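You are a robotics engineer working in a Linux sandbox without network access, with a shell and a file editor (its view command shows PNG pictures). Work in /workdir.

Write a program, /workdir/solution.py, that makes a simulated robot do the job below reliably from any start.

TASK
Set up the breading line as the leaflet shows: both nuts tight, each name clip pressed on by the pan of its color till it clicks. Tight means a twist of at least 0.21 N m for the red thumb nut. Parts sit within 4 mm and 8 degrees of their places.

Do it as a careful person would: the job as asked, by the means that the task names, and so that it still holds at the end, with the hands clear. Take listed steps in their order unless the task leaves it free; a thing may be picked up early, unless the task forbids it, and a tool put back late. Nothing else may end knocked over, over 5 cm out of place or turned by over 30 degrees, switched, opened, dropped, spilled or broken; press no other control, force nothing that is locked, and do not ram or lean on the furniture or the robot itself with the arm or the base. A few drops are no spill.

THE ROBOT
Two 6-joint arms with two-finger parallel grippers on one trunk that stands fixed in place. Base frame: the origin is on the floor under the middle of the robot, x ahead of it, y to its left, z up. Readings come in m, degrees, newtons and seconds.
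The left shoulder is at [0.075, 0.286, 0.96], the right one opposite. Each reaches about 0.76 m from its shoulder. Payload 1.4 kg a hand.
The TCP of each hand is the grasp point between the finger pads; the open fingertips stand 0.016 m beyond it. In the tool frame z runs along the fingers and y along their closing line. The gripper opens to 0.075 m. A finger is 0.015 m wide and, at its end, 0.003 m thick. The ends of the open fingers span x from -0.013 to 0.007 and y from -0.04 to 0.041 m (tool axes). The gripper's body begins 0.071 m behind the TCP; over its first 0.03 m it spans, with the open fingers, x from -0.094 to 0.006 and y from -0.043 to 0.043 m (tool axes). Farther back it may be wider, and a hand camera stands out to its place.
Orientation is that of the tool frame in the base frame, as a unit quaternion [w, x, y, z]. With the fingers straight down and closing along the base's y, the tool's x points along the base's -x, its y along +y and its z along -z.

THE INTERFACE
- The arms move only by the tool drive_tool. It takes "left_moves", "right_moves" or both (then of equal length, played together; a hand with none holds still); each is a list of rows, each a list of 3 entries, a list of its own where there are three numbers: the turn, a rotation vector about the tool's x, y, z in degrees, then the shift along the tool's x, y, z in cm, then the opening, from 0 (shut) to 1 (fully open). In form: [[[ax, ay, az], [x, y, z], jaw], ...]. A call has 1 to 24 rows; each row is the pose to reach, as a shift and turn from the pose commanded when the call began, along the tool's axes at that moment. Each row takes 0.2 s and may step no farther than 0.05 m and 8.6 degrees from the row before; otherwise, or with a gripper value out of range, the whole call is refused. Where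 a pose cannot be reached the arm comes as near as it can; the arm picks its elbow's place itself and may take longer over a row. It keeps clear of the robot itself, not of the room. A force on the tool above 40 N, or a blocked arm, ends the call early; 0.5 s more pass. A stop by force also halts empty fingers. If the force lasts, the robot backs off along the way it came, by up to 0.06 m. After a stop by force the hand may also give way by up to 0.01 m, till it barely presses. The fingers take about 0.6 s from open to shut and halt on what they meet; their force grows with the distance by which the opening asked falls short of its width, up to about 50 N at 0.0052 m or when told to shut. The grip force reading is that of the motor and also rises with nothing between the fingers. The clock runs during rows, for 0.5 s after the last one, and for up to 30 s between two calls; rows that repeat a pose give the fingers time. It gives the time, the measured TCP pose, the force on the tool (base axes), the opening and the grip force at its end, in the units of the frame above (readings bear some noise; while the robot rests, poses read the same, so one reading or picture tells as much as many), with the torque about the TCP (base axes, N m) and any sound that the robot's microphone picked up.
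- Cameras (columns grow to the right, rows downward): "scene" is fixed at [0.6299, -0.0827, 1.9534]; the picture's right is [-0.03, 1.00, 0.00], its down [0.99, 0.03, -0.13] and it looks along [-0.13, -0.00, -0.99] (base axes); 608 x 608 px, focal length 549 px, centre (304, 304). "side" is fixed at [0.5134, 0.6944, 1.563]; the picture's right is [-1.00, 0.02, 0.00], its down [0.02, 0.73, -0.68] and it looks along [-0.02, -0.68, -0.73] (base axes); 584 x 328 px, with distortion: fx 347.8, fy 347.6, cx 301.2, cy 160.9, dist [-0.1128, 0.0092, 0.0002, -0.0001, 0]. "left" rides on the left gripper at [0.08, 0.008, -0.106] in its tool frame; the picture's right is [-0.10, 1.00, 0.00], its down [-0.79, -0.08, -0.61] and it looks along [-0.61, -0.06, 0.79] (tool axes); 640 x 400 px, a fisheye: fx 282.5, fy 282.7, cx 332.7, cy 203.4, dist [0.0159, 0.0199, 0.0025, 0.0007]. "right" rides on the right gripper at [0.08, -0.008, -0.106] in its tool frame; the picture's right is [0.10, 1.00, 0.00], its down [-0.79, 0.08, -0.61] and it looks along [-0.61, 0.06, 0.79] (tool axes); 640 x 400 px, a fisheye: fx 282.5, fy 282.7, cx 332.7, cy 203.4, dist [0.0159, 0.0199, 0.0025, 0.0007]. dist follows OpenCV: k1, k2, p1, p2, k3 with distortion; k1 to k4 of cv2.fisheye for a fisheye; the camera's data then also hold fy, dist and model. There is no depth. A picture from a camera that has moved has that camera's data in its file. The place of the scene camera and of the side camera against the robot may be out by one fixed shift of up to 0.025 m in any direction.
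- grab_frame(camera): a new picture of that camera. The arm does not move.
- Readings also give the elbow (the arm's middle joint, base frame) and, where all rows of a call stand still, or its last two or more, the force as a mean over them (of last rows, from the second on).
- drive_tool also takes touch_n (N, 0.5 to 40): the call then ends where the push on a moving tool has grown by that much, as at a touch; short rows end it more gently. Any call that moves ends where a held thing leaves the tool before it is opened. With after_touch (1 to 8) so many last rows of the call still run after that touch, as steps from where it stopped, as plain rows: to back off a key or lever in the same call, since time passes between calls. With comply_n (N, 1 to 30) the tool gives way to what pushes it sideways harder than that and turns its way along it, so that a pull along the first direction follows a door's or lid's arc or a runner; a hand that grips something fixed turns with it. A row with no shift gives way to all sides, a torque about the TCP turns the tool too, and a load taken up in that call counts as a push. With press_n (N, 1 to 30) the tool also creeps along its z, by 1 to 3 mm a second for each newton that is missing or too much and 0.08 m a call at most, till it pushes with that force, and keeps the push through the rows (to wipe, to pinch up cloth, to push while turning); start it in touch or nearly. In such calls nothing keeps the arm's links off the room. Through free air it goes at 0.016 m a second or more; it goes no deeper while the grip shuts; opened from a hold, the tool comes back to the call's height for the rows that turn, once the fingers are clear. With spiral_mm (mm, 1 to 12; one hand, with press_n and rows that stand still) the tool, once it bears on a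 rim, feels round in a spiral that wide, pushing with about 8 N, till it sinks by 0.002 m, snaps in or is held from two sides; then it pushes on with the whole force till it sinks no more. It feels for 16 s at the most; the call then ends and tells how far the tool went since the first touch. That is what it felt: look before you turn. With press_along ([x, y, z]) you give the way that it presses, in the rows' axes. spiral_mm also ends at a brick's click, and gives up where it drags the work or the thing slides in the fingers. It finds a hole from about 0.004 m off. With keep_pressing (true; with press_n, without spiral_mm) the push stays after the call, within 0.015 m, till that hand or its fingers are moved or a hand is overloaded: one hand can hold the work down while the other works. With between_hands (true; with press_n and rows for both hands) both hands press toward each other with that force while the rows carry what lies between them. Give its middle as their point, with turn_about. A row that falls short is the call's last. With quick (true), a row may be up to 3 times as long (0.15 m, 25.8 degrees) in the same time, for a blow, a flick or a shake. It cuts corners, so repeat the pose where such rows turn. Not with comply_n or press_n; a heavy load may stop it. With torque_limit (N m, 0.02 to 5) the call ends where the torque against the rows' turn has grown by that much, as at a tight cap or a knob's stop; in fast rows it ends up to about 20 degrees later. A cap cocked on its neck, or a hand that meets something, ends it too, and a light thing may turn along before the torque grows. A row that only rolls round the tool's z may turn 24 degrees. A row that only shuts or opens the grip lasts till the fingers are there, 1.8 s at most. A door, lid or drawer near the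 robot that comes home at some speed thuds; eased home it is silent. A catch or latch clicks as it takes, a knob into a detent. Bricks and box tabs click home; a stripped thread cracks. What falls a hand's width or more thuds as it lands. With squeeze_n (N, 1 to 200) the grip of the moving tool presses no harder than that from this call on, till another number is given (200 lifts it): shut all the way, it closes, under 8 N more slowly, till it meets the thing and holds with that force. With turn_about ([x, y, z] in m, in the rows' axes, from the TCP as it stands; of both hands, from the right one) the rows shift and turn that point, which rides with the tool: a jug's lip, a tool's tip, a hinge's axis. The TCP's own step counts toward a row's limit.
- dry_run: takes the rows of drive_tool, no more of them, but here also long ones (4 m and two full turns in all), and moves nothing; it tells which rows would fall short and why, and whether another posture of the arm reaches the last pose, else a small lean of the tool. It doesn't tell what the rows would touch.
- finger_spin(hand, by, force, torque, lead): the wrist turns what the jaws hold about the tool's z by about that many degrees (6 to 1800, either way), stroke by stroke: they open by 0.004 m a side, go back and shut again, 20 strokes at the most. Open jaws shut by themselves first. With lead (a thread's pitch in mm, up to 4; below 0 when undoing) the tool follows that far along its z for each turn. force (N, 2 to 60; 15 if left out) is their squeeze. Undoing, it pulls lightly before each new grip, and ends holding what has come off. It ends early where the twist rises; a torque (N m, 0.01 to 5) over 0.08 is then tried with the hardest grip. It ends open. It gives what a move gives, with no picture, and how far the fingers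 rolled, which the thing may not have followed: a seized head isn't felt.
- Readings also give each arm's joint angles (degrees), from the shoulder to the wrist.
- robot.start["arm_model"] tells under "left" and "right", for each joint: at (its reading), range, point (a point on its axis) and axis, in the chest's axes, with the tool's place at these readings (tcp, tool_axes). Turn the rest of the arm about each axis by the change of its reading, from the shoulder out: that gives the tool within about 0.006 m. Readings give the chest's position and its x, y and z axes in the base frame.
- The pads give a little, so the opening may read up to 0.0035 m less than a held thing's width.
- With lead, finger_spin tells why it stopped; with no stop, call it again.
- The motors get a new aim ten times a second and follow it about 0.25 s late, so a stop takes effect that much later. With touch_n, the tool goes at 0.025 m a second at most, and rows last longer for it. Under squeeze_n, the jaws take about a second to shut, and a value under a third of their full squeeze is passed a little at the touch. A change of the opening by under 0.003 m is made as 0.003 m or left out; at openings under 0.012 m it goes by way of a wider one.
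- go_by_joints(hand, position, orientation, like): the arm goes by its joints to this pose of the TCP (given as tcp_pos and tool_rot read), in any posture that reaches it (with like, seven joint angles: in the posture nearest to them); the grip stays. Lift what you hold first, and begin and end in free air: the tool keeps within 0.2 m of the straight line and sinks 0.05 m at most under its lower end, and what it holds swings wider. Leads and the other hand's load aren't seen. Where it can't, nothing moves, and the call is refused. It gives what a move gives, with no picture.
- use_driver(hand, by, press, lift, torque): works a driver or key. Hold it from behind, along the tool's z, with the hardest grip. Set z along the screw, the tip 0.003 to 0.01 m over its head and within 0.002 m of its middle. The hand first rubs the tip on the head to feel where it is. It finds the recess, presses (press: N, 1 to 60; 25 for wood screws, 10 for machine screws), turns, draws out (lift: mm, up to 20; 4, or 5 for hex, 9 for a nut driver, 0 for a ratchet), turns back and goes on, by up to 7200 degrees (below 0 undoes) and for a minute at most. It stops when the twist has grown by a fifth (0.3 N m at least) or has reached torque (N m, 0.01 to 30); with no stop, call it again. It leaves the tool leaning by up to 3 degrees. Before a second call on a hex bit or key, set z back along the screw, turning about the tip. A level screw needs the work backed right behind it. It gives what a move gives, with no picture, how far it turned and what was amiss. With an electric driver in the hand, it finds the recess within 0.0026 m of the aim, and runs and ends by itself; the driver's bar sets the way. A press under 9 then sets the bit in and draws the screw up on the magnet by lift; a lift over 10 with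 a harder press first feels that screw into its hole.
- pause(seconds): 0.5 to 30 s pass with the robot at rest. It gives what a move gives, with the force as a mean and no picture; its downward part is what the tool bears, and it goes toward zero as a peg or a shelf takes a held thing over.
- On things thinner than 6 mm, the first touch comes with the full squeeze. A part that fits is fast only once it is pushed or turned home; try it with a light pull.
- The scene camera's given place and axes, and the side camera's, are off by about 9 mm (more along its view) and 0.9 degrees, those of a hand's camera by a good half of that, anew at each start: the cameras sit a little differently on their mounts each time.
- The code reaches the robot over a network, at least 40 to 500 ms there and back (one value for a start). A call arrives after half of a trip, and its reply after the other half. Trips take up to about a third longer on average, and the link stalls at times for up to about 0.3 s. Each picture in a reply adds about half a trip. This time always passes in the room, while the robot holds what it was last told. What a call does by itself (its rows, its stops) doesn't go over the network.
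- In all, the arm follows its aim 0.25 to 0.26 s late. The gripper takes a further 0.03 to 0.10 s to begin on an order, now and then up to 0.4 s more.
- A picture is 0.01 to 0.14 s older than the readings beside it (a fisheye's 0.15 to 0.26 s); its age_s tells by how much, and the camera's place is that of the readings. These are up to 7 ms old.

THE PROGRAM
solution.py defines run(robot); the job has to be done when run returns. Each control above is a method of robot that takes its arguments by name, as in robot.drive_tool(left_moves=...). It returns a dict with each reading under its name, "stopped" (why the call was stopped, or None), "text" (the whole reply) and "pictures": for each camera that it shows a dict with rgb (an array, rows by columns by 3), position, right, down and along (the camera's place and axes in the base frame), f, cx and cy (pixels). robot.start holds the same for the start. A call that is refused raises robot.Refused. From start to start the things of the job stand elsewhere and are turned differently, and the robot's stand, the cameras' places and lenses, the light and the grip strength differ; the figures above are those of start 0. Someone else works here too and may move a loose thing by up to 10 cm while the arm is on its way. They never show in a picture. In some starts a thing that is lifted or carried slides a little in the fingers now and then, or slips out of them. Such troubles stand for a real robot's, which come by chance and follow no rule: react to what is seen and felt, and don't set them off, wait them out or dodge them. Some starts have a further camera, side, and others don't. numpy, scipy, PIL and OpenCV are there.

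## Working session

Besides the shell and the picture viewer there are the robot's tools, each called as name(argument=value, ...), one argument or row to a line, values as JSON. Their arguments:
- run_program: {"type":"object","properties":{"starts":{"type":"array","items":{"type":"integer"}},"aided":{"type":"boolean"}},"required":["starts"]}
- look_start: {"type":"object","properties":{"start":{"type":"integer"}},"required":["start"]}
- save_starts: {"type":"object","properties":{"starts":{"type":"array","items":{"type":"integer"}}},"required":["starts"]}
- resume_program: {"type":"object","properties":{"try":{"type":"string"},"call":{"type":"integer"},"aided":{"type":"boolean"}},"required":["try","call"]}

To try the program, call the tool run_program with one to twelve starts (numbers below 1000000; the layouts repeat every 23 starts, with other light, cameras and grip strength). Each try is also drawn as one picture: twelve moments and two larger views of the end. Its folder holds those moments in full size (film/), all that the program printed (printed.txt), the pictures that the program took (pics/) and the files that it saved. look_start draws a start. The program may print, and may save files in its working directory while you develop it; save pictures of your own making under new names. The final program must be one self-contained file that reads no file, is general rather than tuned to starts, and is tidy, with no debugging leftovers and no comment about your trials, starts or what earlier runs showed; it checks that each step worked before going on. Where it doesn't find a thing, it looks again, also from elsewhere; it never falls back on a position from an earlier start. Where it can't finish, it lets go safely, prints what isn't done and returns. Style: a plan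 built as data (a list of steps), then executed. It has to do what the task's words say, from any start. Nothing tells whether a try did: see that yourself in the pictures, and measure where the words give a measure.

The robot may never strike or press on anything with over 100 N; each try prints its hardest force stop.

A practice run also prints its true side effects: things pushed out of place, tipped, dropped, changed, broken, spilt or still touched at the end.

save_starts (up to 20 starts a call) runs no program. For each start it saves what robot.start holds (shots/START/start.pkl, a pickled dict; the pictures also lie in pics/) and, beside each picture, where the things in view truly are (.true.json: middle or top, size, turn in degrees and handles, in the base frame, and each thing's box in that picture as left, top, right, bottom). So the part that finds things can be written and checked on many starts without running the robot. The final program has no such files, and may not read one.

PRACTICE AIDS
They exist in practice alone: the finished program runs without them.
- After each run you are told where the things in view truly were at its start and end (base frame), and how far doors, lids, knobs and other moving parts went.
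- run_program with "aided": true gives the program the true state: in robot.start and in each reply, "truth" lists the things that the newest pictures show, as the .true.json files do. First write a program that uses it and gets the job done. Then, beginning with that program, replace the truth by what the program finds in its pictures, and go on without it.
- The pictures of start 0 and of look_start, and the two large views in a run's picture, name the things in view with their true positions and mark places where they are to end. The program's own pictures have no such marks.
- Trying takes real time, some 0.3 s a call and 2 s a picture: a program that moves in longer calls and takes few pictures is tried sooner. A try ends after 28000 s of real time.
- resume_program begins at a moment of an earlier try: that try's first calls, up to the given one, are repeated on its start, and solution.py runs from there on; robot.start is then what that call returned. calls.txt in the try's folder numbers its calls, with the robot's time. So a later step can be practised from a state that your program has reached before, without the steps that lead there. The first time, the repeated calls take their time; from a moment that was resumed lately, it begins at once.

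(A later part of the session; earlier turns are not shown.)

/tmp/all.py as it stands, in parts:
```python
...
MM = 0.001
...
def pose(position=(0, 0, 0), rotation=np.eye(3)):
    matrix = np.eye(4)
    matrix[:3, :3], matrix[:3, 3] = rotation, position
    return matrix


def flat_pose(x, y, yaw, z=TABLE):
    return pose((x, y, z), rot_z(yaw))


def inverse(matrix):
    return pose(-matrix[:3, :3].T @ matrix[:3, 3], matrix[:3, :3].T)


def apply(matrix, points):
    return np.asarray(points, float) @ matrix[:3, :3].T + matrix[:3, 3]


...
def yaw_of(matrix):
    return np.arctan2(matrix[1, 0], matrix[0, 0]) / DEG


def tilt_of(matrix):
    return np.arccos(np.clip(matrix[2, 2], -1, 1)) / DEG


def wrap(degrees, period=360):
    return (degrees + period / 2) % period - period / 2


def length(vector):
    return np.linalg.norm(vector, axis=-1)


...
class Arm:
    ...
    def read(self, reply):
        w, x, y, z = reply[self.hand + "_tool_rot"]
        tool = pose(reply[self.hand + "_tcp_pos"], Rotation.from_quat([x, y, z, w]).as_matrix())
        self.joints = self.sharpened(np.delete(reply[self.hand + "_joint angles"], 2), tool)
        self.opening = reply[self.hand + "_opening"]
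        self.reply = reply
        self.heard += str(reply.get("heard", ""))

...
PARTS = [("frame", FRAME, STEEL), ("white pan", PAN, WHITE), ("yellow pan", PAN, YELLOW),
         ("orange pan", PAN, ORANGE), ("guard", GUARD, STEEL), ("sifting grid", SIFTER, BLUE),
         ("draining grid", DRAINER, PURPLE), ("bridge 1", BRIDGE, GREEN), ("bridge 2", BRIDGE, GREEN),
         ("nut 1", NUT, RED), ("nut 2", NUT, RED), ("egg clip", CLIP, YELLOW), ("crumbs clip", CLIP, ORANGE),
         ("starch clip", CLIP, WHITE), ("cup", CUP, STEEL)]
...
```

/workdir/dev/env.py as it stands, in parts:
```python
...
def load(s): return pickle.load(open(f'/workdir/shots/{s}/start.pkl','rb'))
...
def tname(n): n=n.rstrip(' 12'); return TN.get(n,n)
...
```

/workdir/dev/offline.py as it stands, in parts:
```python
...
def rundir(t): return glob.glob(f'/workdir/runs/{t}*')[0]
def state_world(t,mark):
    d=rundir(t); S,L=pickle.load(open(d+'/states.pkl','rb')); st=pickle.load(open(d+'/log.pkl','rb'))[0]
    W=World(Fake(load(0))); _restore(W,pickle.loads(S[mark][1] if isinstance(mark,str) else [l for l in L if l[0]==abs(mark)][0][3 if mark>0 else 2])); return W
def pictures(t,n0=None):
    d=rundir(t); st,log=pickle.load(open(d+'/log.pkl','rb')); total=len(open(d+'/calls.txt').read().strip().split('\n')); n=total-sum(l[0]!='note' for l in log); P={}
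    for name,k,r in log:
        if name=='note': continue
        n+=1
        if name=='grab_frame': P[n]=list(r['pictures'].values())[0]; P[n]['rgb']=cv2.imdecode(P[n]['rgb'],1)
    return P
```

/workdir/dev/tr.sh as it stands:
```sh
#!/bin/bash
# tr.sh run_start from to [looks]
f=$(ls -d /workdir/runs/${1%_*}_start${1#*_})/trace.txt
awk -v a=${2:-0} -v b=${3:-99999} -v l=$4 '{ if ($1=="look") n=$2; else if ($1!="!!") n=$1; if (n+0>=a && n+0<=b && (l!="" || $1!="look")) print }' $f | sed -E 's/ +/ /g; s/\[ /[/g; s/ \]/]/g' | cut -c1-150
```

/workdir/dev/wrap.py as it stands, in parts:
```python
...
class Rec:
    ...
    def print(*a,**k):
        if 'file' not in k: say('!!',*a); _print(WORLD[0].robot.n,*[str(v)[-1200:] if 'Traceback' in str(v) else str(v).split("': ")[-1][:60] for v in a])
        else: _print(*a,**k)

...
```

run_program(
  starts=[102,112,95,96,100,101,103,104],
  aided=true,
)

```text
start 102: the program ran to its end; ended at 3678 s after 2078 calls; force stops 0; side effects: none; picture: runs/038_start102/film.png
truly, at the start (base frame, m): breading frame middle [0.646, -0.106, 0.778], turned 81.0 degrees; white breading pan middle [0.555, 0.244, 0.765], turned -11.0 degrees; yellow breading pan middle [0.758, 0.245, 0.765], turned 62.0 degrees; orange breading pan middle [0.411, 0.248, 0.765], turned 6.0 degrees; sifting grid middle [0.663, -0.406, 0.761], turned 120.0 degrees; draining grid middle [0.694, -0.583, 0.761], turned 79.0 degrees; drip bridge middle [0.507, -0.596, 0.755], turned 26.0 degrees; drip bridge middle [0.41, -0.403, 0.755], turned -30.0 degrees; fork cup middle [0.514, -0.388, 0.782], turned -125.0 degrees; splash guard middle [0.453, -0.116, 0.777], turned -87.0 degrees; starch name clip middle [0.374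, -0.048, 0.747], turned -153.0 degrees; egg name clip middle [0.386, 0.032, 0.747], turned 30.0 degrees; crumbs name clip middle [0.382, -0.185, 0.747], turned -64.0 degrees; red thumb nut middle [0.423, 0.091, 0.748], turned -40.0 degrees; red thumb nut middle [0.392, -0.248, 0.748], turned 117.0 degrees
truly, at the end (base frame, m): breading frame middle [0.543, -0.157, 0.778], turned 89.0 degrees; white breading pan middle [0.543, -0.29, 0.776], turned -91.0 degrees; yellow breading pan middle [0.544, -0.184, 0.776], turned 89.0 degrees; orange breading pan middle [0.547, -0.078, 0.776], turned 89.0 degrees; sifting grid middle [0.544, -0.292, 0.776], turned 88.0 degrees; draining grid middle [0.545, -0.186, 0.776], turned 89.0 degrees; drip bridge middle [0.545, -0.237, 0.805], turned 89.0 degrees; drip bridge middle [0.546, -0.131, 0.805], turned -91.0 degrees; fork cup middle [0.514, -0.388, 0.782], turned -125.0 degrees; splash guard middle [0.445, -0.182, 0.835], turned 89.0 degrees; starch name clip middle [0.71, -0.466, 0.747], turned -122.0 degrees; egg name clip middle [0.388, 0.125, 0.747], turned 2.0 degrees; crumbs name clip middle [0.382, -0.185, 0.747], turned -64.0 degrees; red thumb nut middle [0.444, -0.292, 0.819], turned -24.0 degrees; red thumb nut middle [0.448, -0.072, 0.819], turned 118.0 degrees
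623 the right arm was stopped: stopped in row 6 (right hand): th
777 the frame is not where it was expected
782 something is in the way of the right hand
991 the frame is not where it was expected
1359 the egg clip does not go onto its seat
1693 the egg clip does not go onto its seat
2057 the egg clip does not go onto its seat
2078 NOT DONE press the name clips on

start 112: the program ran to its end; ended at 3179 s after 1337 calls; force stops 0; side effects: none; picture: runs/038_start112/film.png
truly, at the start (base frame, m): breading frame middle [0.696, 0.044, 0.778], turned -88.0 degrees; white breading pan middle [0.591, 0.395, 0.765], turned -1.0 degrees; yellow breading pan middle [0.779, 0.38, 0.765], turned 120.0 degrees; orange breading pan middle [0.451, 0.381, 0.765], turned 1.0 degrees; sifting grid middle [0.759, -0.269, 0.761], turned -41.0 degrees; draining grid middle [0.596, -0.251, 0.761], turned -2.0 degrees; drip bridge middle [0.498, -0.164, 0.755], turned -6.0 degrees; drip bridge middle [0.55, -0.412, 0.755], turned 29.0 degrees; fork cup middle [0.446, -0.268, 0.782], turned 97.0 degrees; splash guard middle [0.512, 0.105, 0.777], turned -87.0 degrees; starch name clip middle [0.426, 0.067, 0.747], turned -7.0 degrees; egg name clip middle [0.417, 0.139, 0.747], turned -85.0 degrees; crumbs name clip middle [0.425, -0.033, 0.747], turned -104.0 degrees; red thumb nut middle [0.432, 0.225, 0.748], turned -88.0 degrees; red thumb nut middle [0.434, -0.133, 0.748], turned 71.0 degrees
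truly, at the end (base frame, m): breading frame middle [0.497, 0.056, 0.778], turned -90.0 degrees; white breading pan middle [0.494, 0.188, 0.776], turned -90.0 degrees; yellow breading pan middle [0.495, 0.084, 0.776], turned 90.0 degrees; orange breading pan middle [0.496, -0.021, 0.776], turned -89.0 degrees; sifting grid middle [0.496, 0.189, 0.776], turned -90.0 degrees; draining grid middle [0.497, 0.083, 0.776], turned 91.0 degrees; drip bridge middle [0.498, 0.031, 0.805], turned -89.0 degrees; drip bridge middle [0.495, 0.135, 0.805], turned 90.0 degrees; fork cup middle [0.526, -0.102, 0.788], turned 92.0 degrees; splash guard middle [0.594, 0.085, 0.835], turned -90.0 degrees; starch name clip middle [0.396, 0.188, 0.805], turned 92.0 degrees; egg name clip middle [0.397, 0.083, 0.805], turned -90.0 degrees; crumbs name clip middle [0.398, -0.022, 0.805], turned -90.0 degrees; red thumb nut middle [0.592, 0.194, 0.819], turned -72.0 degrees; red thumb nut middle [0.594, -0.026, 0.819], turned 71.0 degrees
510 the guard does not go onto its seat
837 the sifting grid is not where it was expected
964 the bridge 1 cannot be put down the way it is held
1193 the cup does not sit right
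1224 the cup does not sit right
1264 the frame is not where it was expected
1307 the cup is not where it was expected
1316 the cup is not where it was expected
1331 the cup is not where it was expected
1337 NOT DONE stand the fork cup in its hole

start 95: the program ran to its end; ended at 2115 s after 1224 calls; force stops 0; side effects: none; picture: runs/038_start95/film.png
truly, at the start (base frame, m): breading frame middle [0.647, -0.106, 0.778], turned -93.0 degrees; white breading pan middle [0.563, 0.227, 0.765], turned -18.0 degrees; yellow breading pan middle [0.753, 0.216, 0.765], turned 104.0 degrees; orange breading pan middle [0.409, 0.272, 0.765], turned -1.0 degrees; sifting grid middle [0.743, -0.432, 0.761], turned -162.0 degrees; draining grid middle [0.621, -0.398, 0.761], turned -9.0 degrees; drip bridge middle [0.48, -0.468, 0.755], turned 160.0 degrees; drip bridge middle [0.38, -0.435, 0.755], turned -2.0 degrees; fork cup middle [0.486, -0.61, 0.782], turned -152.0 degrees; splash guard middle [0.452, -0.066, 0.777], turned -90.0 degrees; starch name clip middle [0.38, -0.104, 0.747], turned -87.0 degrees; egg name clip middle [0.381, 0.059, 0.747], turned -63.0 degrees; crumbs name clip middle [0.368, -0.191, 0.747], turned 106.0 degrees; red thumb nut middle [0.439, 0.14, 0.748], turned 2.0 degrees; red thumb nut middle [0.442, -0.279, 0.748], turned 83.0 degrees
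truly, at the end (base frame, m): breading frame middle [0.455, -0.115, 0.778], turned -90.0 degrees; white breading pan middle [0.563, 0.227, 0.765], turned -18.0 degrees; yellow breading pan middle [0.753, 0.216, 0.765], turned 104.0 degrees; orange breading pan middle [0.409, 0.272, 0.765], turned -1.0 degrees; sifting grid middle [0.743, -0.432, 0.761], turned -162.0 degrees; draining grid middle [0.621, -0.398, 0.761], turned -9.0 degrees; drip bridge middle [0.48, -0.468, 0.755], turned 160.0 degrees; drip bridge middle [0.38, -0.435, 0.755], turned -2.0 degrees; fork cup middle [0.486, -0.61, 0.782], turned -152.0 degrees; splash guard middle [0.552, -0.088, 0.835], turned -90.0 degrees; starch name clip middle [0.533, -0.352, 0.747], turned -180.0 degrees; egg name clip middle [0.373, 0.136, 0.747], turned -90.0 degrees; crumbs name clip middle [0.388, -0.583, 0.747], turned -120.0 degrees; red thumb nut middle [0.439, 0.14, 0.748], turned 2.0 degrees; red thumb nut middle [0.514, -0.194, 0.754], turned -34.0 degrees
418 the guard does not go onto its seat
685 the nut 2 does not go onto its seat
896 the nut 1 does not go onto its seat
1126 the nut 2 does not go onto its seat
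1200 the nut 2 does not sit right
1209 the nut 2 is not where it was expected
1218 the nut 2 is not where it was expected
1224 NOT DONE set the thumb nuts on the studs

start 96: the program ran to its end; ended at 1763 s after 818 calls; force stops 0; side effects: none; picture: runs/038_start96/film.png
truly, at the start (base frame, m): breading frame middle [0.593, 0.051, 0.778], turned -90.0 degrees; white breading pan middle [0.581, 0.39, 0.765], turned -150.0 degrees; yellow breading pan middle [0.788, 0.357, 0.765], turned 176.0 degrees; orange breading pan middle [0.4, 0.382, 0.765], turned 0.0 degrees; sifting grid middle [0.721, -0.211, 0.761], turned 87.0 degrees; draining grid middle [0.561, -0.261, 0.761], turned 14.0 degrees; drip bridge middle [0.726, -0.36, 0.755], turned -126.0 degrees; drip bridge middle [0.547, -0.422, 0.755], turned 16.0 degrees; fork cup middle [0.439, -0.318, 0.782], turned 68.0 degrees; splash guard middle [0.444, 0.05, 0.777], turned -90.0 degrees; starch name clip middle [0.386, 0.104, 0.747], turned 130.0 degrees; egg name clip middle [0.382, 0.178, 0.747], turned 119.0 degrees; crumbs name clip middle [0.374, -0.053, 0.747], turned -128.0 degrees; red thumb nut middle [0.402, 0.256, 0.748], turned -129.0 degrees; red thumb nut middle [0.472, -0.257, 0.748], turned -95.0 degrees
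truly, at the end (base frame, m): breading frame middle [0.45, 0.055, 0.778], turned -88.0 degrees; white breading pan middle [0.444, 0.186, 0.776], turned -88.0 degrees; yellow breading pan middle [0.447, 0.083, 0.776], turned 92.0 degrees; orange breading pan middle [0.45, -0.023, 0.776], turned -88.0 degrees; sifting grid middle [0.446, 0.186, 0.776], turned 91.0 degrees; draining grid middle [0.451, 0.083, 0.776], turned 92.0 degrees; drip bridge middle [0.447, 0.134, 0.805], turned -88.0 degrees; drip bridge middle [0.45, 0.031, 0.805], turned 92.0 degrees; fork cup middle [0.482, -0.104, 0.788], turned 81.0 degrees; splash guard middle [0.547, 0.086, 0.835], turned -88.0 degrees; starch name clip middle [0.346, 0.184, 0.805], turned 92.0 degrees; egg name clip middle [0.349, 0.079, 0.805], turned 91.0 degrees; crumbs name clip middle [0.353, -0.025, 0.805], turned -88.0 degrees; red thumb nut middle [0.542, 0.196, 0.819], turned -143.0 degrees; red thumb nut middle [0.549, -0.024, 0.819], turned 60.0 degrees
184 the guard is not where it was expected
313 the nut 1 does not sit right
328 the nut 1 is not where it was expected
342 the nut 1 is not where it was expected
362 the nut 1 cannot be put down the way it is held

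start 100: the program ran to its end; ended at 893 s after 357 calls; force stops 0; side effects: none; picture: runs/038_start100/film.png
truly, at the start (base frame, m): breading frame middle [0.657, -0.027, 0.778], turned -79.0 degrees; white breading pan middle [0.534, 0.299, 0.765], turned -2.0 degrees; yellow breading pan middle [0.698, 0.358, 0.765], turned 40.0 degrees; orange breading pan middle [0.401, 0.332, 0.765], turned -170.0 degrees; sifting grid middle [0.778, -0.411, 0.761], turned 77.0 degrees; draining grid middle [0.58, -0.356, 0.761], turned 11.0 degrees; drip bridge middle [0.424, -0.406, 0.755], turned 61.0 degrees; drip bridge middle [0.569, -0.488, 0.755], turned 88.0 degrees; fork cup middle [0.67, -0.302, 0.782], turned -174.0 degrees; splash guard middle [0.459, -0.028, 0.777], turned -93.0 degrees; starch name clip middle [0.383, -0.036, 0.747], turned 87.0 degrees; egg name clip middle [0.396, 0.045, 0.747], turned -88.0 degrees; crumbs name clip middle [0.36, -0.161, 0.747], turned -82.0 degrees; red thumb nut middle [0.424, 0.174, 0.748], turned -88.0 degrees; red thumb nut middle [0.438, -0.262, 0.748], turned 103.0 degrees
truly, at the end (base frame, m): breading frame middle [0.437, -0.083, 0.778], turned -90.0 degrees; white breading pan middle [0.534, 0.299, 0.765], turned -2.0 degrees; yellow breading pan middle [0.698, 0.358, 0.765], turned 40.0 degrees; orange breading pan middle [0.401, 0.332, 0.765], turned -170.0 degrees; sifting grid middle [0.778, -0.411, 0.761], turned 77.0 degrees; draining grid middle [0.58, -0.356, 0.761], turned 11.0 degrees; drip bridge middle [0.424, -0.406, 0.755], turned 61.0 degrees; drip bridge middle [0.569, -0.488, 0.755], turned 88.0 degrees; fork cup middle [0.67, -0.302, 0.782], turned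 -174.0 degrees; splash guard middle [0.474, 0.097, 0.835], turned -1.0 degrees; starch name clip middle [0.508, 0.435, 0.747], turned 180.0 degrees; egg name clip middle [0.366, 0.164, 0.747], turned -90.0 degrees; crumbs name clip middle [0.456, -0.336, 0.747], turned -180.0 degrees; red thumb nut middle [0.424, 0.174, 0.748], turned -88.0 degrees; red thumb nut middle [0.368, -0.48, 0.748], turned -138.0 degrees
341 something is in the way of the left hand
346 something is in the way of the left hand
352 the guard cannot be reached
353 the guard cannot be reached
354 the guard cannot be reached
355 the guard cannot be reached
356 the guard cannot be reached
357 NOT DONE set the splash guard on its studs

start 101: the program ran to its end; ended at 774 s after 287 calls; force stops 0; side effects: none; picture: runs/038_start101/film.png
truly, at the start (base frame, m): breading frame middle [0.696, 0.018, 0.778], turned -92.0 degrees; white breading pan middle [0.614, 0.354, 0.765], turned -9.0 degrees; yellow breading pan middle [0.795, 0.377, 0.765], turned 171.0 degrees; orange breading pan middle [0.47, 0.414, 0.765], turned 0.0 degrees; sifting grid middle [0.685, -0.269, 0.761], turned -3.0 degrees; draining grid middle [0.606, -0.436, 0.761], turned -118.0 degrees; drip bridge middle [0.553, -0.258, 0.755], turned -94.0 degrees; drip bridge middle [0.448, -0.276, 0.755], turned 11.0 degrees; fork cup middle [0.473, -0.482, 0.782], turned 114.0 degrees; splash guard middle [0.501, 0.046, 0.777], turned -90.0 degrees; starch name clip middle [0.437, 0.031, 0.747], turned 160.0 degrees; egg name clip middle [0.416, 0.088, 0.747], turned -22.0 degrees; crumbs name clip middle [0.434, -0.033, 0.747], turned 69.0 degrees; red thumb nut middle [0.489, 0.239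, 0.748], turned -27.0 degrees; red thumb nut middle [0.47, -0.135, 0.748], turned 7.0 degrees
truly, at the end (base frame, m): breading frame middle [0.49, 0.019, 0.778], turned -91.0 degrees; white breading pan middle [0.614, 0.354, 0.765], turned -9.0 degrees; yellow breading pan middle [0.795, 0.377, 0.765], turned 171.0 degrees; orange breading pan middle [0.47, 0.414, 0.765], turned 0.0 degrees; sifting grid middle [0.685, -0.269, 0.761], turned -3.0 degrees; draining grid middle [0.606, -0.436, 0.761], turned -118.0 degrees; drip bridge middle [0.553, -0.258, 0.755], turned -94.0 degrees; drip bridge middle [0.448, -0.276, 0.755], turned 11.0 degrees; fork cup middle [0.473, -0.482, 0.782], turned 114.0 degrees; splash guard middle [0.534, 0.18, 0.835], turned -2.0 degrees; starch name clip middle [0.579, -0.322, 0.747], turned 179.0 degrees; egg name clip middle [0.423, 0.271, 0.747], turned 32.0 degrees; crumbs name clip middle [0.508, -0.375, 0.747], turned 60.0 degrees; red thumb nut middle [0.489, 0.239, 0.748], turned -27.0 degrees; red thumb nut middle [0.399, -0.411, 0.748], turned -53.0 degrees
187 the starch clip is not where it was expected
275 the frame is not where it was expected
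281 the guard cannot be reached
282 the guard cannot be reached
283 the guard cannot be reached
284 the guard cannot be reached
solution.py:1222: RuntimeWarning: overflow encountered in exp
  cost = cost + np.where((spare > 0.004) & (room > 5), np.exp(1 - spare / 0.012) + np.exp(1 - room / 8), np.inf)
285 the guard cannot be reached
solution.py:1140: RuntimeWarning: invalid value encountered in cast
  cells = ((points[..., :2] - TERRAIN_ORIGIN) / MM + 0.5).astype(np.int32)
286 the guard cannot be reached
287 NOT DONE set the splash guard on its studs

start 103: the program ran to its end; ended at 747 s after 287 calls; force stops 0; side effects: none; picture: runs/038_start103/film.png
truly, at the start (base frame, m): breading frame middle [0.692, 0.005, 0.778], turned -77.0 degrees; white breading pan middle [0.555, 0.338, 0.765], turned -1.0 degrees; yellow breading pan middle [0.732, 0.427, 0.765], turned -170.0 degrees; orange breading pan middle [0.42, 0.325, 0.765], turned 0.0 degrees; sifting grid middle [0.711, -0.438, 0.761], turned -83.0 degrees; draining grid middle [0.61, -0.29, 0.761], turned 12.0 degrees; drip bridge middle [0.743, -0.283, 0.755], turned -93.0 degrees; drip bridge middle [0.405, -0.266, 0.755], turned 6.0 degrees; fork cup middle [0.471, -0.445, 0.782], turned 134.0 degrees; splash guard middle [0.457, 0.016, 0.777], turned -88.0 degrees; starch name clip middle [0.369, -0.027, 0.747], turned -118.0 degrees; egg name clip middle [0.387, 0.162, 0.747], turned 142.0 degrees; crumbs name clip middle [0.387, -0.089, 0.747], turned 4.0 degrees; red thumb nut middle [0.471, 0.2, 0.748], turned -153.0 degrees; red thumb nut middle [0.415, -0.162, 0.748], turned 120.0 degrees
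truly, at the end (base frame, m): breading frame middle [0.437, 0.003, 0.778], turned -89.0 degrees; white breading pan middle [0.555, 0.338, 0.765], turned -1.0 degrees; yellow breading pan middle [0.732, 0.427, 0.765], turned -170.0 degrees; orange breading pan middle [0.42, 0.325, 0.765], turned 0.0 degrees; sifting grid middle [0.711, -0.438, 0.761], turned -83.0 degrees; draining grid middle [0.61, -0.29, 0.761], turned 12.0 degrees; drip bridge middle [0.743, -0.283, 0.755], turned -93.0 degrees; drip bridge middle [0.402, -0.342, 0.755], turned 6.0 degrees; fork cup middle [0.471, -0.445, 0.782], turned 134.0 degrees; splash guard middle [0.442, 0.129, 0.806], turned -2.0 degrees; starch name clip middle [0.375, 0.469, 0.747], turned 89.0 degrees; egg name clip middle [0.499, 0.468, 0.747], turned -150.0 degrees; crumbs name clip middle [0.37, -0.426, 0.747], turned -91.0 degrees; red thumb nut middle [0.428, 0.485, 0.748], turned -167.0 degrees; red thumb nut middle [0.496, -0.267, 0.748], turned -106.0 degrees
275 the frame is not where it was expected
281 the guard cannot be reached
solution.py:1222: RuntimeWarning: overflow encountered in exp
  cost = cost + np.where((spare > 0.004) & (room > 5), np.exp(1 - spare / 0.012) + np.exp(1 - room / 8), np.inf)
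282 the guard cannot be reached
solution.py:1140: RuntimeWarning: invalid value encountered in cast
  cells = ((points[..., :2] - TERRAIN_ORIGIN) / MM + 0.5).astype(np.int32)
283 the guard cannot be reached
284 the guard cannot be reached
285 the guard cannot be reached
286 the guard cannot be reached
287 NOT DONE set the splash guard on its studs

start 104: the program ran to its end; ended at 3086 s after 1683 calls; force stops 0; side effects: none; picture: runs/038_start104/film.png
truly, at the start (base frame, m): breading frame middle [0.642, -0.126, 0.778], turned -86.0 degrees; white breading pan middle [0.553, 0.2, 0.765], turned -2.0 degrees; yellow breading pan middle [0.716, 0.214, 0.765], turned -178.0 degrees; orange breading pan middle [0.408, 0.201, 0.765], turned -23.0 degrees; sifting grid middle [0.742, -0.432, 0.761], turned -179.0 degrees; draining grid middle [0.682, -0.552, 0.761], turned -88.0 degrees; drip bridge middle [0.628, -0.418, 0.755], turned 19.0 degrees; drip bridge middle [0.466, -0.519, 0.755], turned -6.0 degrees; fork cup middle [0.38, -0.399, 0.782], turned 59.0 degrees; splash guard middle [0.459, -0.082, 0.777], turned -97.0 degrees; starch name clip middle [0.453, -0.293, 0.747], turned -159.0 degrees; egg name clip middle [0.362, -0.09, 0.747], turned 152.0 degrees; crumbs name clip middle [0.373, -0.316, 0.747], turned -95.0 degrees; red thumb nut middle [0.375, -0.005, 0.748], turned 158.0 degrees; red thumb nut middle [0.455, -0.389, 0.748], turned 71.0 degrees
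truly, at the end (base frame, m): breading frame middle [0.43, -0.121, 0.778], turned -90.0 degrees; white breading pan middle [0.428, 0.013, 0.776], turned 90.0 degrees; yellow breading pan middle [0.428, -0.093, 0.776], turned 90.0 degrees; orange breading pan middle [0.428, -0.199, 0.776], turned -90.0 degrees; sifting grid middle [0.431, 0.011, 0.776], turned -90.0 degrees; draining grid middle [0.431, -0.092, 0.776], turned -90.0 degrees; drip bridge middle [0.628, -0.418, 0.755], turned 19.0 degrees; drip bridge middle [0.459, -0.518, 0.755], turned -7.0 degrees; fork cup middle [0.38, -0.399, 0.782], turned 59.0 degrees; splash guard middle [0.527, -0.093, 0.835], turned -90.0 degrees; starch name clip middle [0.388, -0.562, 0.747], turned 180.0 degrees; egg name clip middle [0.533, -0.401, 0.747], turned 119.0 degrees; crumbs name clip middle [0.406, -0.47, 0.747], turned 90.0 degrees; red thumb nut middle [0.526, 0.017, 0.819], turned 13.0 degrees; red thumb nut middle [0.526, -0.203, 0.819], turned 26.0 degrees
455 the nut 2 does not go onto its seat
773 the nut 2 does not go onto its seat
1086 the nut 2 does not go onto its seat
1360 the draining grid is not where it was expected
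1486 the right arm was stopped: stopped in row 8 (right hand): th
1602 the frame is not where it was expected
1652 the draining grid does not sit right
1665 the draining grid is not where it was expected
1677 the draining grid is not where it was expected
1683 NOT DONE lay the grids in their pans
```

```bash
cd /workdir; for s in 101 103 100; do echo "== $s"; dev/tr.sh 038_$s 190 345 l | grep -v "slide" | tail -22 | cut -c1-135; done
```

```text
== 101
 275 701s recover 
 281 717s recover -> 0.83 0.82 0.80 0.76 0.77 0.83 0.82 0.86 0.53 0.78 0.87 0.94 0.81
!! Trouble in 'set the splash guard on its studs': the guard cannot be reached
 281 717s recover 
 282 717s recover -> 0.83 0.82 0.80 0.76 0.77 0.82 0.82 0.86 0.53 0.77 0.86 0.94 0.80
!! Trouble in 'set the splash guard on its studs': the guard cannot be reached
 282 717s recover 
 283 717s recover -> 0.83 0.82 0.80 0.76 0.77 0.82 0.82 0.86 0.55 0.78 0.87 0.94 0.81
!! Trouble in 'set the splash guard on its studs': the guard cannot be reached
 283 717s recover 
 284 717s recover -> 0.76 0.82 0.82 0.76 0.77 0.82 0.82 0.86 0.59 0.32 0.87 0.94 0.81
!! Trouble in 'set the splash guard on its studs': the guard cannot be reached
 284 717s recover 
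 285 717s recover -> 0.00 0.00 0.00 0.00 0.00 0.00 0.00 0.00 0.00 0.00 0.00 0.00 0.00
!! Trouble in 'set the splash guard on its studs': the guard cannot be reached
 285 717s recover 
 286 717s recover -> 0.00 0.00 0.00 0.00 0.00 0.00 0.00 0.00 0.00 0.00 0.00 0.00 0.00
!! Trouble in 'set the splash guard on its studs': the guard cannot be reached
 286 717s recover 
 287 717s recover -> 0.83 0.82 0.80 0.76 0.77 0.82 0.82 0.86 0.59 0.77 0.86 0.94 0.81
!! NOT DONE set the splash guard on its studs
 287 717s end
== 103
 275 673s recover 
 281 688s recover -> 0.83 0.87 0.71 0.87 0.79 0.81 0.00 0.91 0.70 0.30 0.37 0.87 0.76
!! Trouble in 'set the splash guard on its studs': the guard cannot be reached
 281 688s recover 
 282 688s recover -> 0.00 0.00 0.00 0.00 0.00 0.00 0.00 0.00 0.00 0.00 0.00 0.00 0.00
!! Trouble in 'set the splash guard on its studs': the guard cannot be reached
 282 688s recover 
 283 688s recover -> 0.20 0.20 0.20 0.11 0.11 0.05 0.05 0.18 0.18 0.21 0.16 0.21 0.24
!! Trouble in 'set the splash guard on its studs': the guard cannot be reached
 283 688s recover 
 284 688s recover -> 0.90 0.87 0.81 0.87 0.79 0.85 0.81 0.91 0.88 0.79 0.87 0.87 0.76
!! Trouble in 'set the splash guard on its studs': the guard cannot be reached
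 284 688s recover 
 285 688s recover -> 0.90 0.87 0.81 0.87 0.79 0.85 0.81 0.91 0.88 0.78 0.87 0.87 0.76
!! Trouble in 'set the splash guard on its studs': the guard cannot be reached
 285 688s recover 
 286 688s recover -> 0.90 0.87 0.81 0.87 0.79 0.85 0.81 0.91 0.88 0.77 0.87 0.87 0.76
!! Trouble in 'set the splash guard on its studs': the guard cannot be reached
 286 688s recover 
 287 688s recover -> 0.90 0.87 0.81 0.87 0.79 0.85 0.81 0.91 0.88 0.78 0.87 0.87 0.76
!! NOT DONE set the splash guard on its studs
 287 688s end
== 100
 look 289 [-0.3 -0.2 0.1 -0. 0.1 -0.] frame 0.65/505 guard 0.45/121
 look 291 [-0.4 -0.4 0.2 0. 0. -0.1] frame 0.65/516 guard 0.44/122
 look 293 [0.6 1.8 0.2 0. 0. 0.2] frame 0.65/502 guard 0.44/122
 look 295 [-0.5 -1.2 0.3 0. -0. -0.1] frame 0.65/507 guard 0.44/122
 look 297 [-0.2 -0.4 -0. 0. 0. -0.] frame 0.66/545 guard 0.58/121
 look 299 [-0.1 -0.4 0.4 -0. -0. -0.1] frame 0.65/504 guard 0.45/122
 look 301 [-0.1 -0.3 0.6 0.1 -0.1 -0.1] frame 0.64/520 guard 0.44/122
 look 303 [0.7 2. 0.2 0. -0. 0.2] frame 0.64/507 guard 0.44/122
 304 730s feel_in -> False legs 20 guard (0.2 99.8 z77.5 yaw0.5 tilt8.3) 0.44/122 TRUE(20 95 z74 yaw1 tilt11)
 look 308 [0.5 1.9 -0.1 0.3 0. 0.2] frame 0.64/515 guard 0.59/119
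 look 314 [0.2 0.2 -0.1 -0.1 0. 0.] frame 0.63/498 guard 0.31/120
 look 320 [0.2 -0.7 0.5 -0.3 -0.1 0.] frame 0.63/503 guard 0.32/120
 look 326 [0.5 0.3 0.7 -0.3 -0. 0.1] frame 0.63/501 guard 0.31/121
 look 332 [0.3 0.1 0.8 -0.3 -0.1 0.1] frame 0.63/502 guard 0.37/124
 332 798s close_in -> guard (7.9 105.7 z98.1 yaw-0.0 tilt9.5) 0.37/124 TRUE(28 103 z76 yaw1 tilt18)
 look 334 [0.4 0.5 1.9 -0.3 -0.1 0.2] frame 0.62/501 guard 0.38/124
 334 802s feel_in -> False legs 0 guard (8.0 105.8 z98.3 yaw0.2 tilt10.1) 0.38/124 TRUE(28 102 z76 yaw1 tilt18)
 look 338 [-0. -0.4 0.4 -0. -0. -0.] frame 0.64/513 guard 0.49/123
!! Trouble in 'set the splash guard on its studs': something is in the way of the left hand
 341 820s recover 
 look 344 [-1.6 -2.3 -0.6 0.2 -0. -0.4] frame 0.67/663 guard 0.35/123
!! something is in the way of the left hand
```

```bash
cd /workdir && export OMP_NUM_THREADS=1 OPENBLAS_NUM_THREADS=1; python - <<'E'
exec(open('/workdir/dev/offline.py').read())
for r in ('038_start101','038_start103','038_start102','038_start112','038_start104'):
    S,L=pickle.load(open(rundir(r)+'/states.pkl','rb')); out=[]
    for l in L[::len(L)//12]+[L[-1]]:
        P=pickle.loads(l[2])['parts']['frame']['pose'][:3,:3]; out.append('%d:%.0e'%(l[0],np.abs(P.T@P-np.eye(3)).max()))
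    print(r,*out)
E
for s in 100 95 112; do echo "== $s"; dev/tr.sh 038_$s 0 520 | grep -i "guard\|tow\|!!" | cut -c1-135 | head -24; done
```

```text
038_start101 11:1e-16 27:4e-16 41:4e-16 64:6e-16 82:7e-16 119:1e-10 141:1e-10 152:1e-10 173:1e-10 196:3e-10 211:3e-10 252:7e-04 275:5e-01
038_start103 11:4e-17 29:4e-16 42:4e-16 63:7e-16 79:8e-16 93:7e-16 108:9e-16 124:9e-16 143:9e-16 161:1e-15 178:1e-15 231:1e-04 261:2e-02 275:4e+00
038_start102 11:2e-16 209:9e-11 384:9e-11 586:9e-11 801:8e-10 948:8e-10 1135:2e-09 1280:2e-09 1443:7e-09 1590:7e-09 1760:2e-08 1904:2e-08 2047:2e-08 2072:2e-08
038_start112 11:1e-16 131:4e-12 231:4e-12 344:3e-05 424:3e-05 491:3e-05 590:9e-05 692:9e-05 794:9e-05 952:3e-04 1053:8e-04 1174:8e-04 1301:2e-02 1331:2e-01
038_start104 11:2e-16 187:6e-08 318:2e-05 433:2e-05 555:5e-05 666:5e-05 780:5e-05 906:1e-04 1020:1e-04 1144:4e-04 1302:4e-04 1495:4e-03 1648:1e-02 1677:1e-01
== 100
 24 92s move guard left p35 h0 t0 cost 20.6 spot 0.63 0.13 0.80
 45 154s close_in -> guard (-142.1 -1.1 z66.9 yaw89.8 tilt1.0) 0.62/124 TRUE(-144 -2 z61 yaw90 tilt2)
 46 157s let_go guard (-142.1 -1.1 z66.9 yaw89.8 tilt1.0) 0.62/124 TRUE(-145 1 z58 yaw90 tilt1)
 50 163s let_go -> guard (-142.3 3.9 z57.9 yaw90.1 tilt0.2) 0.72/180 TRUE(-145 0 z58 yaw90 tilt0)
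 50 163s tow_frame right p35 h4 from 0.654 -0.014 -79 to 0.571 -0.046 -81
 77 224s tow_frame -> 0.578 -0.042 -81.2 0.72 TRUE 0.575 -0.031 -81
 172 452s tow_frame right p20 h14 from 0.578 -0.043 -81 to 0.442 -0.081 -89
 206 531s tow_frame -> 0.451 -0.082 -89.8 0.73 TRUE 0.449 -0.069 -90
 206 531s tow_frame left p10 h8 from 0.451 -0.082 -90 to 0.431 -0.059 -90
 230 591s tow_frame -> 0.437 -0.067 -89.8 0.63 TRUE 0.435 -0.056 -90
 230 591s move guard left p35 h0 t0 cost 4.0 seat
 263 664s close_in -> guard (1.0 99.7 z80.1 yaw-0.1 tilt8.2) 0.43/121 TRUE(21 94 z73 yaw1 tilt12)
 304 730s feel_in -> False legs 20 guard (0.2 99.8 z77.5 yaw0.5 tilt8.3) 0.44/122 TRUE(20 95 z74 yaw1 tilt11)
 332 798s close_in -> guard (7.9 105.7 z98.1 yaw-0.0 tilt9.5) 0.37/124 TRUE(28 103 z76 yaw1 tilt18)
 334 802s feel_in -> False legs 0 guard (8.0 105.8 z98.3 yaw0.2 tilt10.1) 0.38/124 TRUE(28 102 z76 yaw1 tilt18)
!! Trouble in 'set the splash guard on its studs': something is in the way of the left hand
!! something is in the way of the left hand
!! Trouble in 'set the splash guard on its studs': the guard cannot be reached
!! Trouble in 'set the splash guard on its studs': the guard cannot be reached
!! Trouble in 'set the splash guard on its studs': the guard cannot be reached
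!! Trouble in 'set the splash guard on its studs': the guard cannot be reached
!! Trouble in 'set the splash guard on its studs': the guard cannot be reached
!! NOT DONE set the splash guard on its studs
== 95
 119 316s move guard right p35 h6 t0 cost 9.8 spot 0.59 -0.02 0.80
 137 356s close_in -> guard (-54.3 -61.7 z66.8 yaw-89.6 tilt0.6) 0.65/120 TRUE(-52 -62 z65 yaw-89 tilt0)
 138 359s let_go guard (-54.3 -61.7 z66.8 yaw-89.6 tilt0.6) 0.65/120 TRUE(-52 -61 z58 yaw-90 tilt0)
 142 364s let_go -> guard (-54.4 -59.4 z58.0 yaw-89.7 tilt0.2) 0.59/189 TRUE(-52 -60 z58 yaw-90 tilt0)
 142 364s tow_frame right p35 h12 from 0.644 -0.075 -93 to 0.453 -0.072 -91
 179 441s tow_frame -> 0.464 -0.074 -91.6 0.59 TRUE 0.466 -0.076 -92
 179 441s tow_frame right p0 h14 from 0.464 -0.074 -92 to 0.442 -0.094 -90
 199 480s tow_frame -> 0.450 -0.086 -89.7 0.72 TRUE 0.454 -0.088 -90
 199 480s move guard right p28 h3 t0 cost 2.7 seat
 221 531s close_in -> guard (1.0 98.3 z78.3 yaw-0.1 tilt7.7) 0.62/122 TRUE(-19 94 z74 yaw0 tilt10)
 262 589s feel_in -> False legs 20 guard (2.0 96.8 z78.6 yaw0.5 tilt9.1) 0.61/125 TRUE(-20 96 z74 yaw0 tilt10)
 272 605s close_in -> guard (0.4 98.4 z79.6 yaw-0.2 tilt7.6) 0.62/125 TRUE(-19 95 z75 yaw0 tilt10)
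 313 663s feel_in -> False legs 20 guard (2.1 97.9 z78.8 yaw0.4 tilt8.5) 0.63/124 TRUE(-19 97 z74 yaw0 tilt9)
 323 680s close_in -> guard (0.1 98.7 z78.9 yaw0.1 tilt7.9) 0.62/124 TRUE(-18 95 z74 yaw0 tilt10)
 364 738s feel_in -> False legs 20 guard (2.5 98.4 z78.9 yaw-0.2 tilt8.6) 0.61/123 TRUE(-18 98 z75 yaw0 tilt9)
 375 756s close_in -> guard (0.7 97.8 z78.7 yaw0.1 tilt7.6) 0.63/123 TRUE(-16 94 z74 yaw0 tilt10)
 416 813s feel_in -> False legs 20 guard (2.0 97.8 z79.2 yaw-0.2 tilt8.3) 0.61/124 TRUE(-15 97 z74 yaw-1 tilt9)
!! Trouble in 'set the splash guard on its studs': the guard does not go onto its seat
 424 831s close_in -> guard (-52.5 -63.6 z63.3 yaw-94.2 tilt0.7) 0.41/126 TRUE(-52 -49 z61 yaw-94 tilt3)
 425 834s let_go guard (-52.5 -63.6 z63.3 yaw-94.2 tilt0.7) 0.41/126 TRUE(-53 -47 z58 yaw-94 tilt3)
 429 840s let_go -> guard (-53.1 -58.4 z58.0 yaw-94.3 tilt0.0) 0.45/146 TRUE(-51 -47 z58 yaw-94 tilt0)
 435 854s move guard right p35 h6 t0 cost 3.6 seat
 460 916s close_in -> guard (-0.2 98.7 z80.3 yaw-0.1 tilt4.1) 0.62/120 TRUE(2 99 z78 yaw0 tilt4)
 464 921s feel_in -> True legs 1 guard (-1.2 97.0 z68.0 yaw0.1 tilt3.7) 0.64/117 TRUE(1 98 z67 yaw0 tilt3)
== 112
 24 97s move guard left p35 h0 t0 cost 21.0 spot 0.67 0.21 0.80
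 42 149s close_in -> guard (-142.0 -4.3 z67.2 yaw90.0 tilt1.0) 0.76/123 TRUE(-145 -5 z65 yaw91 tilt1)
 43 152s let_go guard (-142.0 -4.3 z67.2 yaw90.0 tilt1.0) 0.76/123 TRUE(-144 -3 z59 yaw91 tilt0)
 47 159s let_go -> guard (-141.4 0.1 z58.3 yaw90.0 tilt0.0) 0.69/166 TRUE(-144 -4 z58 yaw91 tilt0)
 47 159s tow_frame left p41 h1 from 0.679 0.072 -87 to 0.597 0.093 -79
 77 226s tow_frame -> 0.606 0.092 -79.6 0.72 TRUE 0.620 0.094 -80
 236 639s tow_frame left p35 h14 from 0.604 0.092 -80 to 0.471 0.076 -90
 279 742s tow_frame -> 0.481 0.082 -89.1 0.65 TRUE 0.495 0.084 -90
 279 742s move guard left p28 h3 t0 cost 4.9 seat
 304 806s close_in -> guard (-0.9 97.2 z81.5 yaw0.1 tilt11.8) 0.56/122 TRUE(32 89 z76 yaw1 tilt14)
 345 879s feel_in -> False legs 20 guard (0.8 96.5 z75.8 yaw0.2 tilt12.6) 0.55/121 TRUE(33 90 z70 yaw0 tilt13)
 361 909s close_in -> guard (0.3 100.2 z82.9 yaw0.1 tilt12.2) 0.55/123 TRUE(34 91 z79 yaw1 tilt14)
 402 982s feel_in -> False legs 20 guard (0.7 96.7 z76.6 yaw0.4 tilt12.6) 0.56/121 TRUE(34 91 z71 yaw0 tilt13)
 420 1018s close_in -> guard (0.8 98.4 z79.3 yaw-0.1 tilt11.9) 0.55/121 TRUE(35 90 z76 yaw1 tilt14)
 461 1091s feel_in -> False legs 20 guard (-0.1 95.9 z77.1 yaw0.4 tilt12.3) 0.55/120 TRUE(35 90 z73 yaw0 tilt13)
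 467 1102s close_in -> guard (0.2 98.2 z82.6 yaw-0.0 tilt11.9) 0.57/120 TRUE(36 90 z79 yaw1 tilt14)
 508 1175s feel_in -> False legs 20 guard (3.7 95.4 z74.6 yaw0.2 tilt12.0) 0.56/121 TRUE(38 89 z70 yaw0 tilt13)
!! Trouble in 'set the splash guard on its studs': the guard does not go onto its seat
 515 1193s close_in -> guard (-133.9 -3.4 z70.0 yaw88.8 tilt0.4) 0.50/122 TRUE(-136 32 z70 yaw89 tilt2)
 516 1197s let_go guard (-133.9 -3.4 z70.0 yaw88.8 tilt0.4) 0.50/122 TRUE(-136 32 z58 yaw89 tilt2)
 520 1203s let_go -> guard (-133.9 -4.8 z56.8 yaw88.8 tilt0.0) 0.54/167 TRUE(-136 32 z58 yaw89 tilt0)
```

```bash
cd /workdir && export OMP_NUM_THREADS=1 OPENBLAS_NUM_THREADS=1; cat > dev/t_track.py <<'E'
# t_track.py run part from to : estimate vs truth (frame axes) at each look; prints on change
import sys
exec(open('/workdir/dev/offline.py').read())
run=sys.argv[1].replace('_','_start'); name=sys.argv[2]; d=rundir(run)
S,L=pickle.load(open(d+'/states.pkl','rb')); log=[l for l in pickle.load(open(d+'/log.pkl','rb'))[1] if l[0]!='note']; n0=len(open(d+'/calls.txt').read().strip().split('\n'))-len(log)
last=None; f=None; thr=float(sys.argv[5]) if len(sys.argv)>5 else 2.5
for n,h,b,a in L:
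    if not int(sys.argv[3])<=n<=int(sys.argv[4]): continue
    st=pickle.loads(a); p=st['parts'][name]; F=st['parts']['frame']['pose']; at=inverse(F)@p['pose']
    T=log[n-n0-1][2].get('truth'); T=T['things'] if isinstance(T,dict) else T or []
    c=[o for o in T if o['name']==tname(name)]; f=([o for o in T if o['name']=='breading frame'] or [f])[0]
    if not c or not f: continue
    o=min(c,key=lambda o:length(np.array(o['centre'][:2])-p['pose'][:2,3])); Ft=flat_pose(*f['centre'][:2],f['yaw'])@pose((-0.0275,-0.0015,0))
    t=apply(inverse(Ft),o['centre'])/MM; e=apply(at,p_mid:=PARTS[[q[0] for q in PARTS].index(name)][1].shape.bounds.mean(0))/MM
    row=np.r_[e,t]
    if last is None or np.abs(row-last).max()>thr:
        print(n,h[0],'est',e.round(0).tolist(),'yaw %.0f tilt %.0f'%(yaw_of(at),tilt_of(at)),'true',t.round(0).tolist(),'yaw %.0f tilt %.0f'%(wrap(o['yaw']-f['yaw']),o['tilt']),'%.2f/%d'%(p['matched']/max(p['seen'],1e-6),p['seen']),'sd',(np.sqrt(np.diag(p['cov']))[:3]/MM).round(1).tolist(),'str',(p['stretch']*100).round(1).tolist(),p['holder'] or ''); last=row
E
python dev/t_track.py 038_112 guard 40 306; python dev/t_track.py 038_95 guard 135 222;  python dev/t_track.py 038_100 guard 44 264
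```

```text
40 l est [-143.0, -10.0, 111.0] yaw 90 tilt 2 true [-143.0, -12.0, 111.0] yaw 90 tilt 2 0.76/123 sd [0.4, 0.1, 0.6] str [0.0, 1.2, -1.5] left
42 l est [-144.0, -4.0, 105.0] yaw 90 tilt 1 true [-145.0, -5.0, 105.0] yaw 91 tilt 1 0.76/123 sd [0.3, 0.1, 0.5] str [0.0, 1.2, -1.5] left
47 l est [-143.0, 0.0, 96.0] yaw 90 tilt 0 true [-144.0, -4.0, 95.0] yaw 91 tilt 0 0.69/166 sd [0.7, 0.1, 0.3] str [0.0, 1.1, -1.5] 
77 l est [-135.0, -6.0, 97.0] yaw 88 tilt 1 true [-134.0, 18.0, 95.0] yaw 88 tilt 0 0.50/227 sd [0.3, 0.2, 0.1] str [0.0, 1.3, -1.5] 
219 r est [-137.0, -4.0, 95.0] yaw 89 tilt 1 true [-134.0, 18.0, 95.0] yaw 88 tilt 0 0.50/136 sd [0.5, 0.7, 0.1] str [0.0, 1.4, -1.1] 
279 l est [-138.0, -4.0, 95.0] yaw 89 tilt 0 true [-134.0, 31.0, 95.0] yaw 88 tilt 0 0.00/0 sd [3.0, 3.0, 0.3] str [-0.0, 1.4, -1.1] 
282 l est [-134.0, -3.0, 95.0] yaw 88 tilt 0 true [-134.0, 31.0, 95.0] yaw 88 tilt 0 0.50/171 sd [0.5, 0.1, 0.3] str [-0.0, 1.4, -1.1] 
292 l est [-135.0, -4.0, 110.0] yaw 88 tilt 0 true [-134.0, 29.0, 110.0] yaw 88 tilt 0 0.50/126 sd [0.9, 0.1, 0.4] str [-0.0, 1.5, -1.1] left
294 l est [-2.0, 95.0, 143.0] yaw 0 tilt 11 true [30.0, 92.0, 143.0] yaw 1 tilt 14 0.59/122 sd [0.1, 0.7, 0.4] str [-0.0, 1.5, -1.1] left
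299 l est [-1.0, 93.0, 119.0] yaw -0 tilt 12 true [31.0, 90.0, 119.0] yaw 0 tilt 14 0.55/122 sd [0.1, 0.6, 0.4] str [-0.0, 1.5, -1.1] left
306 l est [2.0, 94.0, 113.0] yaw -0 tilt 13 true [35.0, 91.0, 113.0] yaw 0 tilt 15 0.56/121 sd [0.1, 0.5, 0.4] str [-0.0, 1.5, -1.1] left
135 r est [-52.0, -68.0, 109.0] yaw -89 tilt 2 true [-52.0, -69.0, 109.0] yaw -89 tilt 2 0.65/120 sd [0.4, 0.1, 0.7] str [0.2, 0.5, -1.4] right
137 r est [-52.0, -61.0, 104.0] yaw -90 tilt 1 true [-52.0, -62.0, 104.0] yaw -89 tilt 0 0.65/120 sd [0.3, 0.1, 0.6] str [0.2, 0.5, -1.4] right
142 r est [-52.0, -59.0, 96.0] yaw -90 tilt 0 true [-52.0, -60.0, 95.0] yaw -90 tilt 0 0.59/189 sd [0.5, 0.1, 0.3] str [0.2, 0.6, -1.3] 
179 r est [-60.0, -57.0, 96.0] yaw -94 tilt 0 true [-47.0, -45.0, 95.0] yaw -94 tilt 0 0.46/232 sd [0.7, 0.4, 0.2] str [0.1, 0.5, -1.3] 
199 r est [-50.0, -61.0, 96.0] yaw -95 tilt 0 true [-48.0, -45.0, 95.0] yaw -95 tilt 0 0.70/85 sd [0.8, 0.4, 0.3] str [0.1, 0.5, -1.5] 
211 r est [-47.0, -68.0, 108.0] yaw -95 tilt 1 true [-46.0, -48.0, 107.0] yaw -95 tilt 1 0.38/163 sd [0.8, 0.1, 0.4] str [0.1, 0.5, -1.6] right
214 r est [3.0, 100.0, 143.0] yaw -0 tilt 7 true [-16.0, 99.0, 143.0] yaw 0 tilt 9 0.66/122 sd [0.1, 0.8, 0.5] str [0.1, 0.5, -1.5] right
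218 r est [1.0, 97.0, 121.0] yaw -0 tilt 8 true [-18.0, 95.0, 120.0] yaw 0 tilt 11 0.64/122 sd [0.1, 0.7, 0.4] str [0.1, 0.5, -1.5] right
221 r est [1.0, 95.0, 116.0] yaw -0 tilt 8 true [-19.0, 94.0, 115.0] yaw 0 tilt 10 0.62/122 sd [0.1, 0.7, 0.4] str [0.1, 0.5, -1.5] right
45 l est [-144.0, -0.0, 104.0] yaw 90 tilt 1 true [-144.0, -2.0, 103.0] yaw 90 tilt 2 0.62/124 sd [0.4, 0.1, 0.5] str [-0.1, 1.4, -1.7] left
50 l est [-144.0, 4.0, 95.0] yaw 90 tilt 0 true [-145.0, 0.0, 95.0] yaw 90 tilt 0 0.72/180 sd [0.9, 0.2, 0.3] str [-0.1, 1.2, -1.8] 
55 r est [-145.0, 0.0, 96.0] yaw 90 tilt 0 true [-145.0, 0.0, 95.0] yaw 90 tilt 0 0.75/176 sd [0.2, 0.3, 0.1] str [-0.2, 1.1, -1.8] 
77 r est [-140.0, 13.0, 96.0] yaw 87 tilt 0 true [-139.0, 13.0, 95.0] yaw 87 tilt 0 0.76/210 sd [0.3, 0.4, 0.2] str [-0.2, 1.1, -1.9] 
206 r est [-137.0, 6.0, 95.0] yaw 87 tilt 0 true [-134.0, 34.0, 95.0] yaw 88 tilt 0 0.49/88 sd [0.4, 0.9, 0.3] str [0.2, 0.5, -1.5] 
211 l est [-135.0, 7.0, 96.0] yaw 88 tilt 0 true [-134.0, 34.0, 95.0] yaw 88 tilt 0 0.44/253 sd [0.2, 0.1, 0.2] str [0.2, 0.5, -1.5] 
230 l est [-134.0, 9.0, 96.0] yaw 88 tilt 0 true [-134.0, 35.0, 95.0] yaw 88 tilt 0 0.51/290 sd [0.2, 0.1, 0.3] str [0.2, 0.5, -1.5] 
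243 l est [-136.0, 7.0, 111.0] yaw 88 tilt 2 true [-134.0, 32.0, 109.0] yaw 88 tilt 1 0.34/124 sd [0.6, 0.1, 0.7] str [0.2, 0.5, -1.5] left
246 l est [-3.0, 102.0, 129.0] yaw 1 tilt 7 true [17.0, 100.0, 124.0] yaw 2 tilt 12 0.47/123 sd [0.2, 0.5, 0.7] str [0.2, 0.5, -1.5] left
250 l est [0.0, 95.0, 120.0] yaw -0 tilt 8 true [20.0, 93.0, 118.0] yaw 0 tilt 12 0.43/121 sd [0.1, 0.5, 0.6] str [0.1, 0.5, -1.5] left
255 l est [2.0, 96.0, 117.0] yaw -0 tilt 8 true [22.0, 94.0, 116.0] yaw 0 tilt 12 0.44/121 sd [0.1, 0.4, 0.6] str [0.1, 0.5, -1.5] left
```

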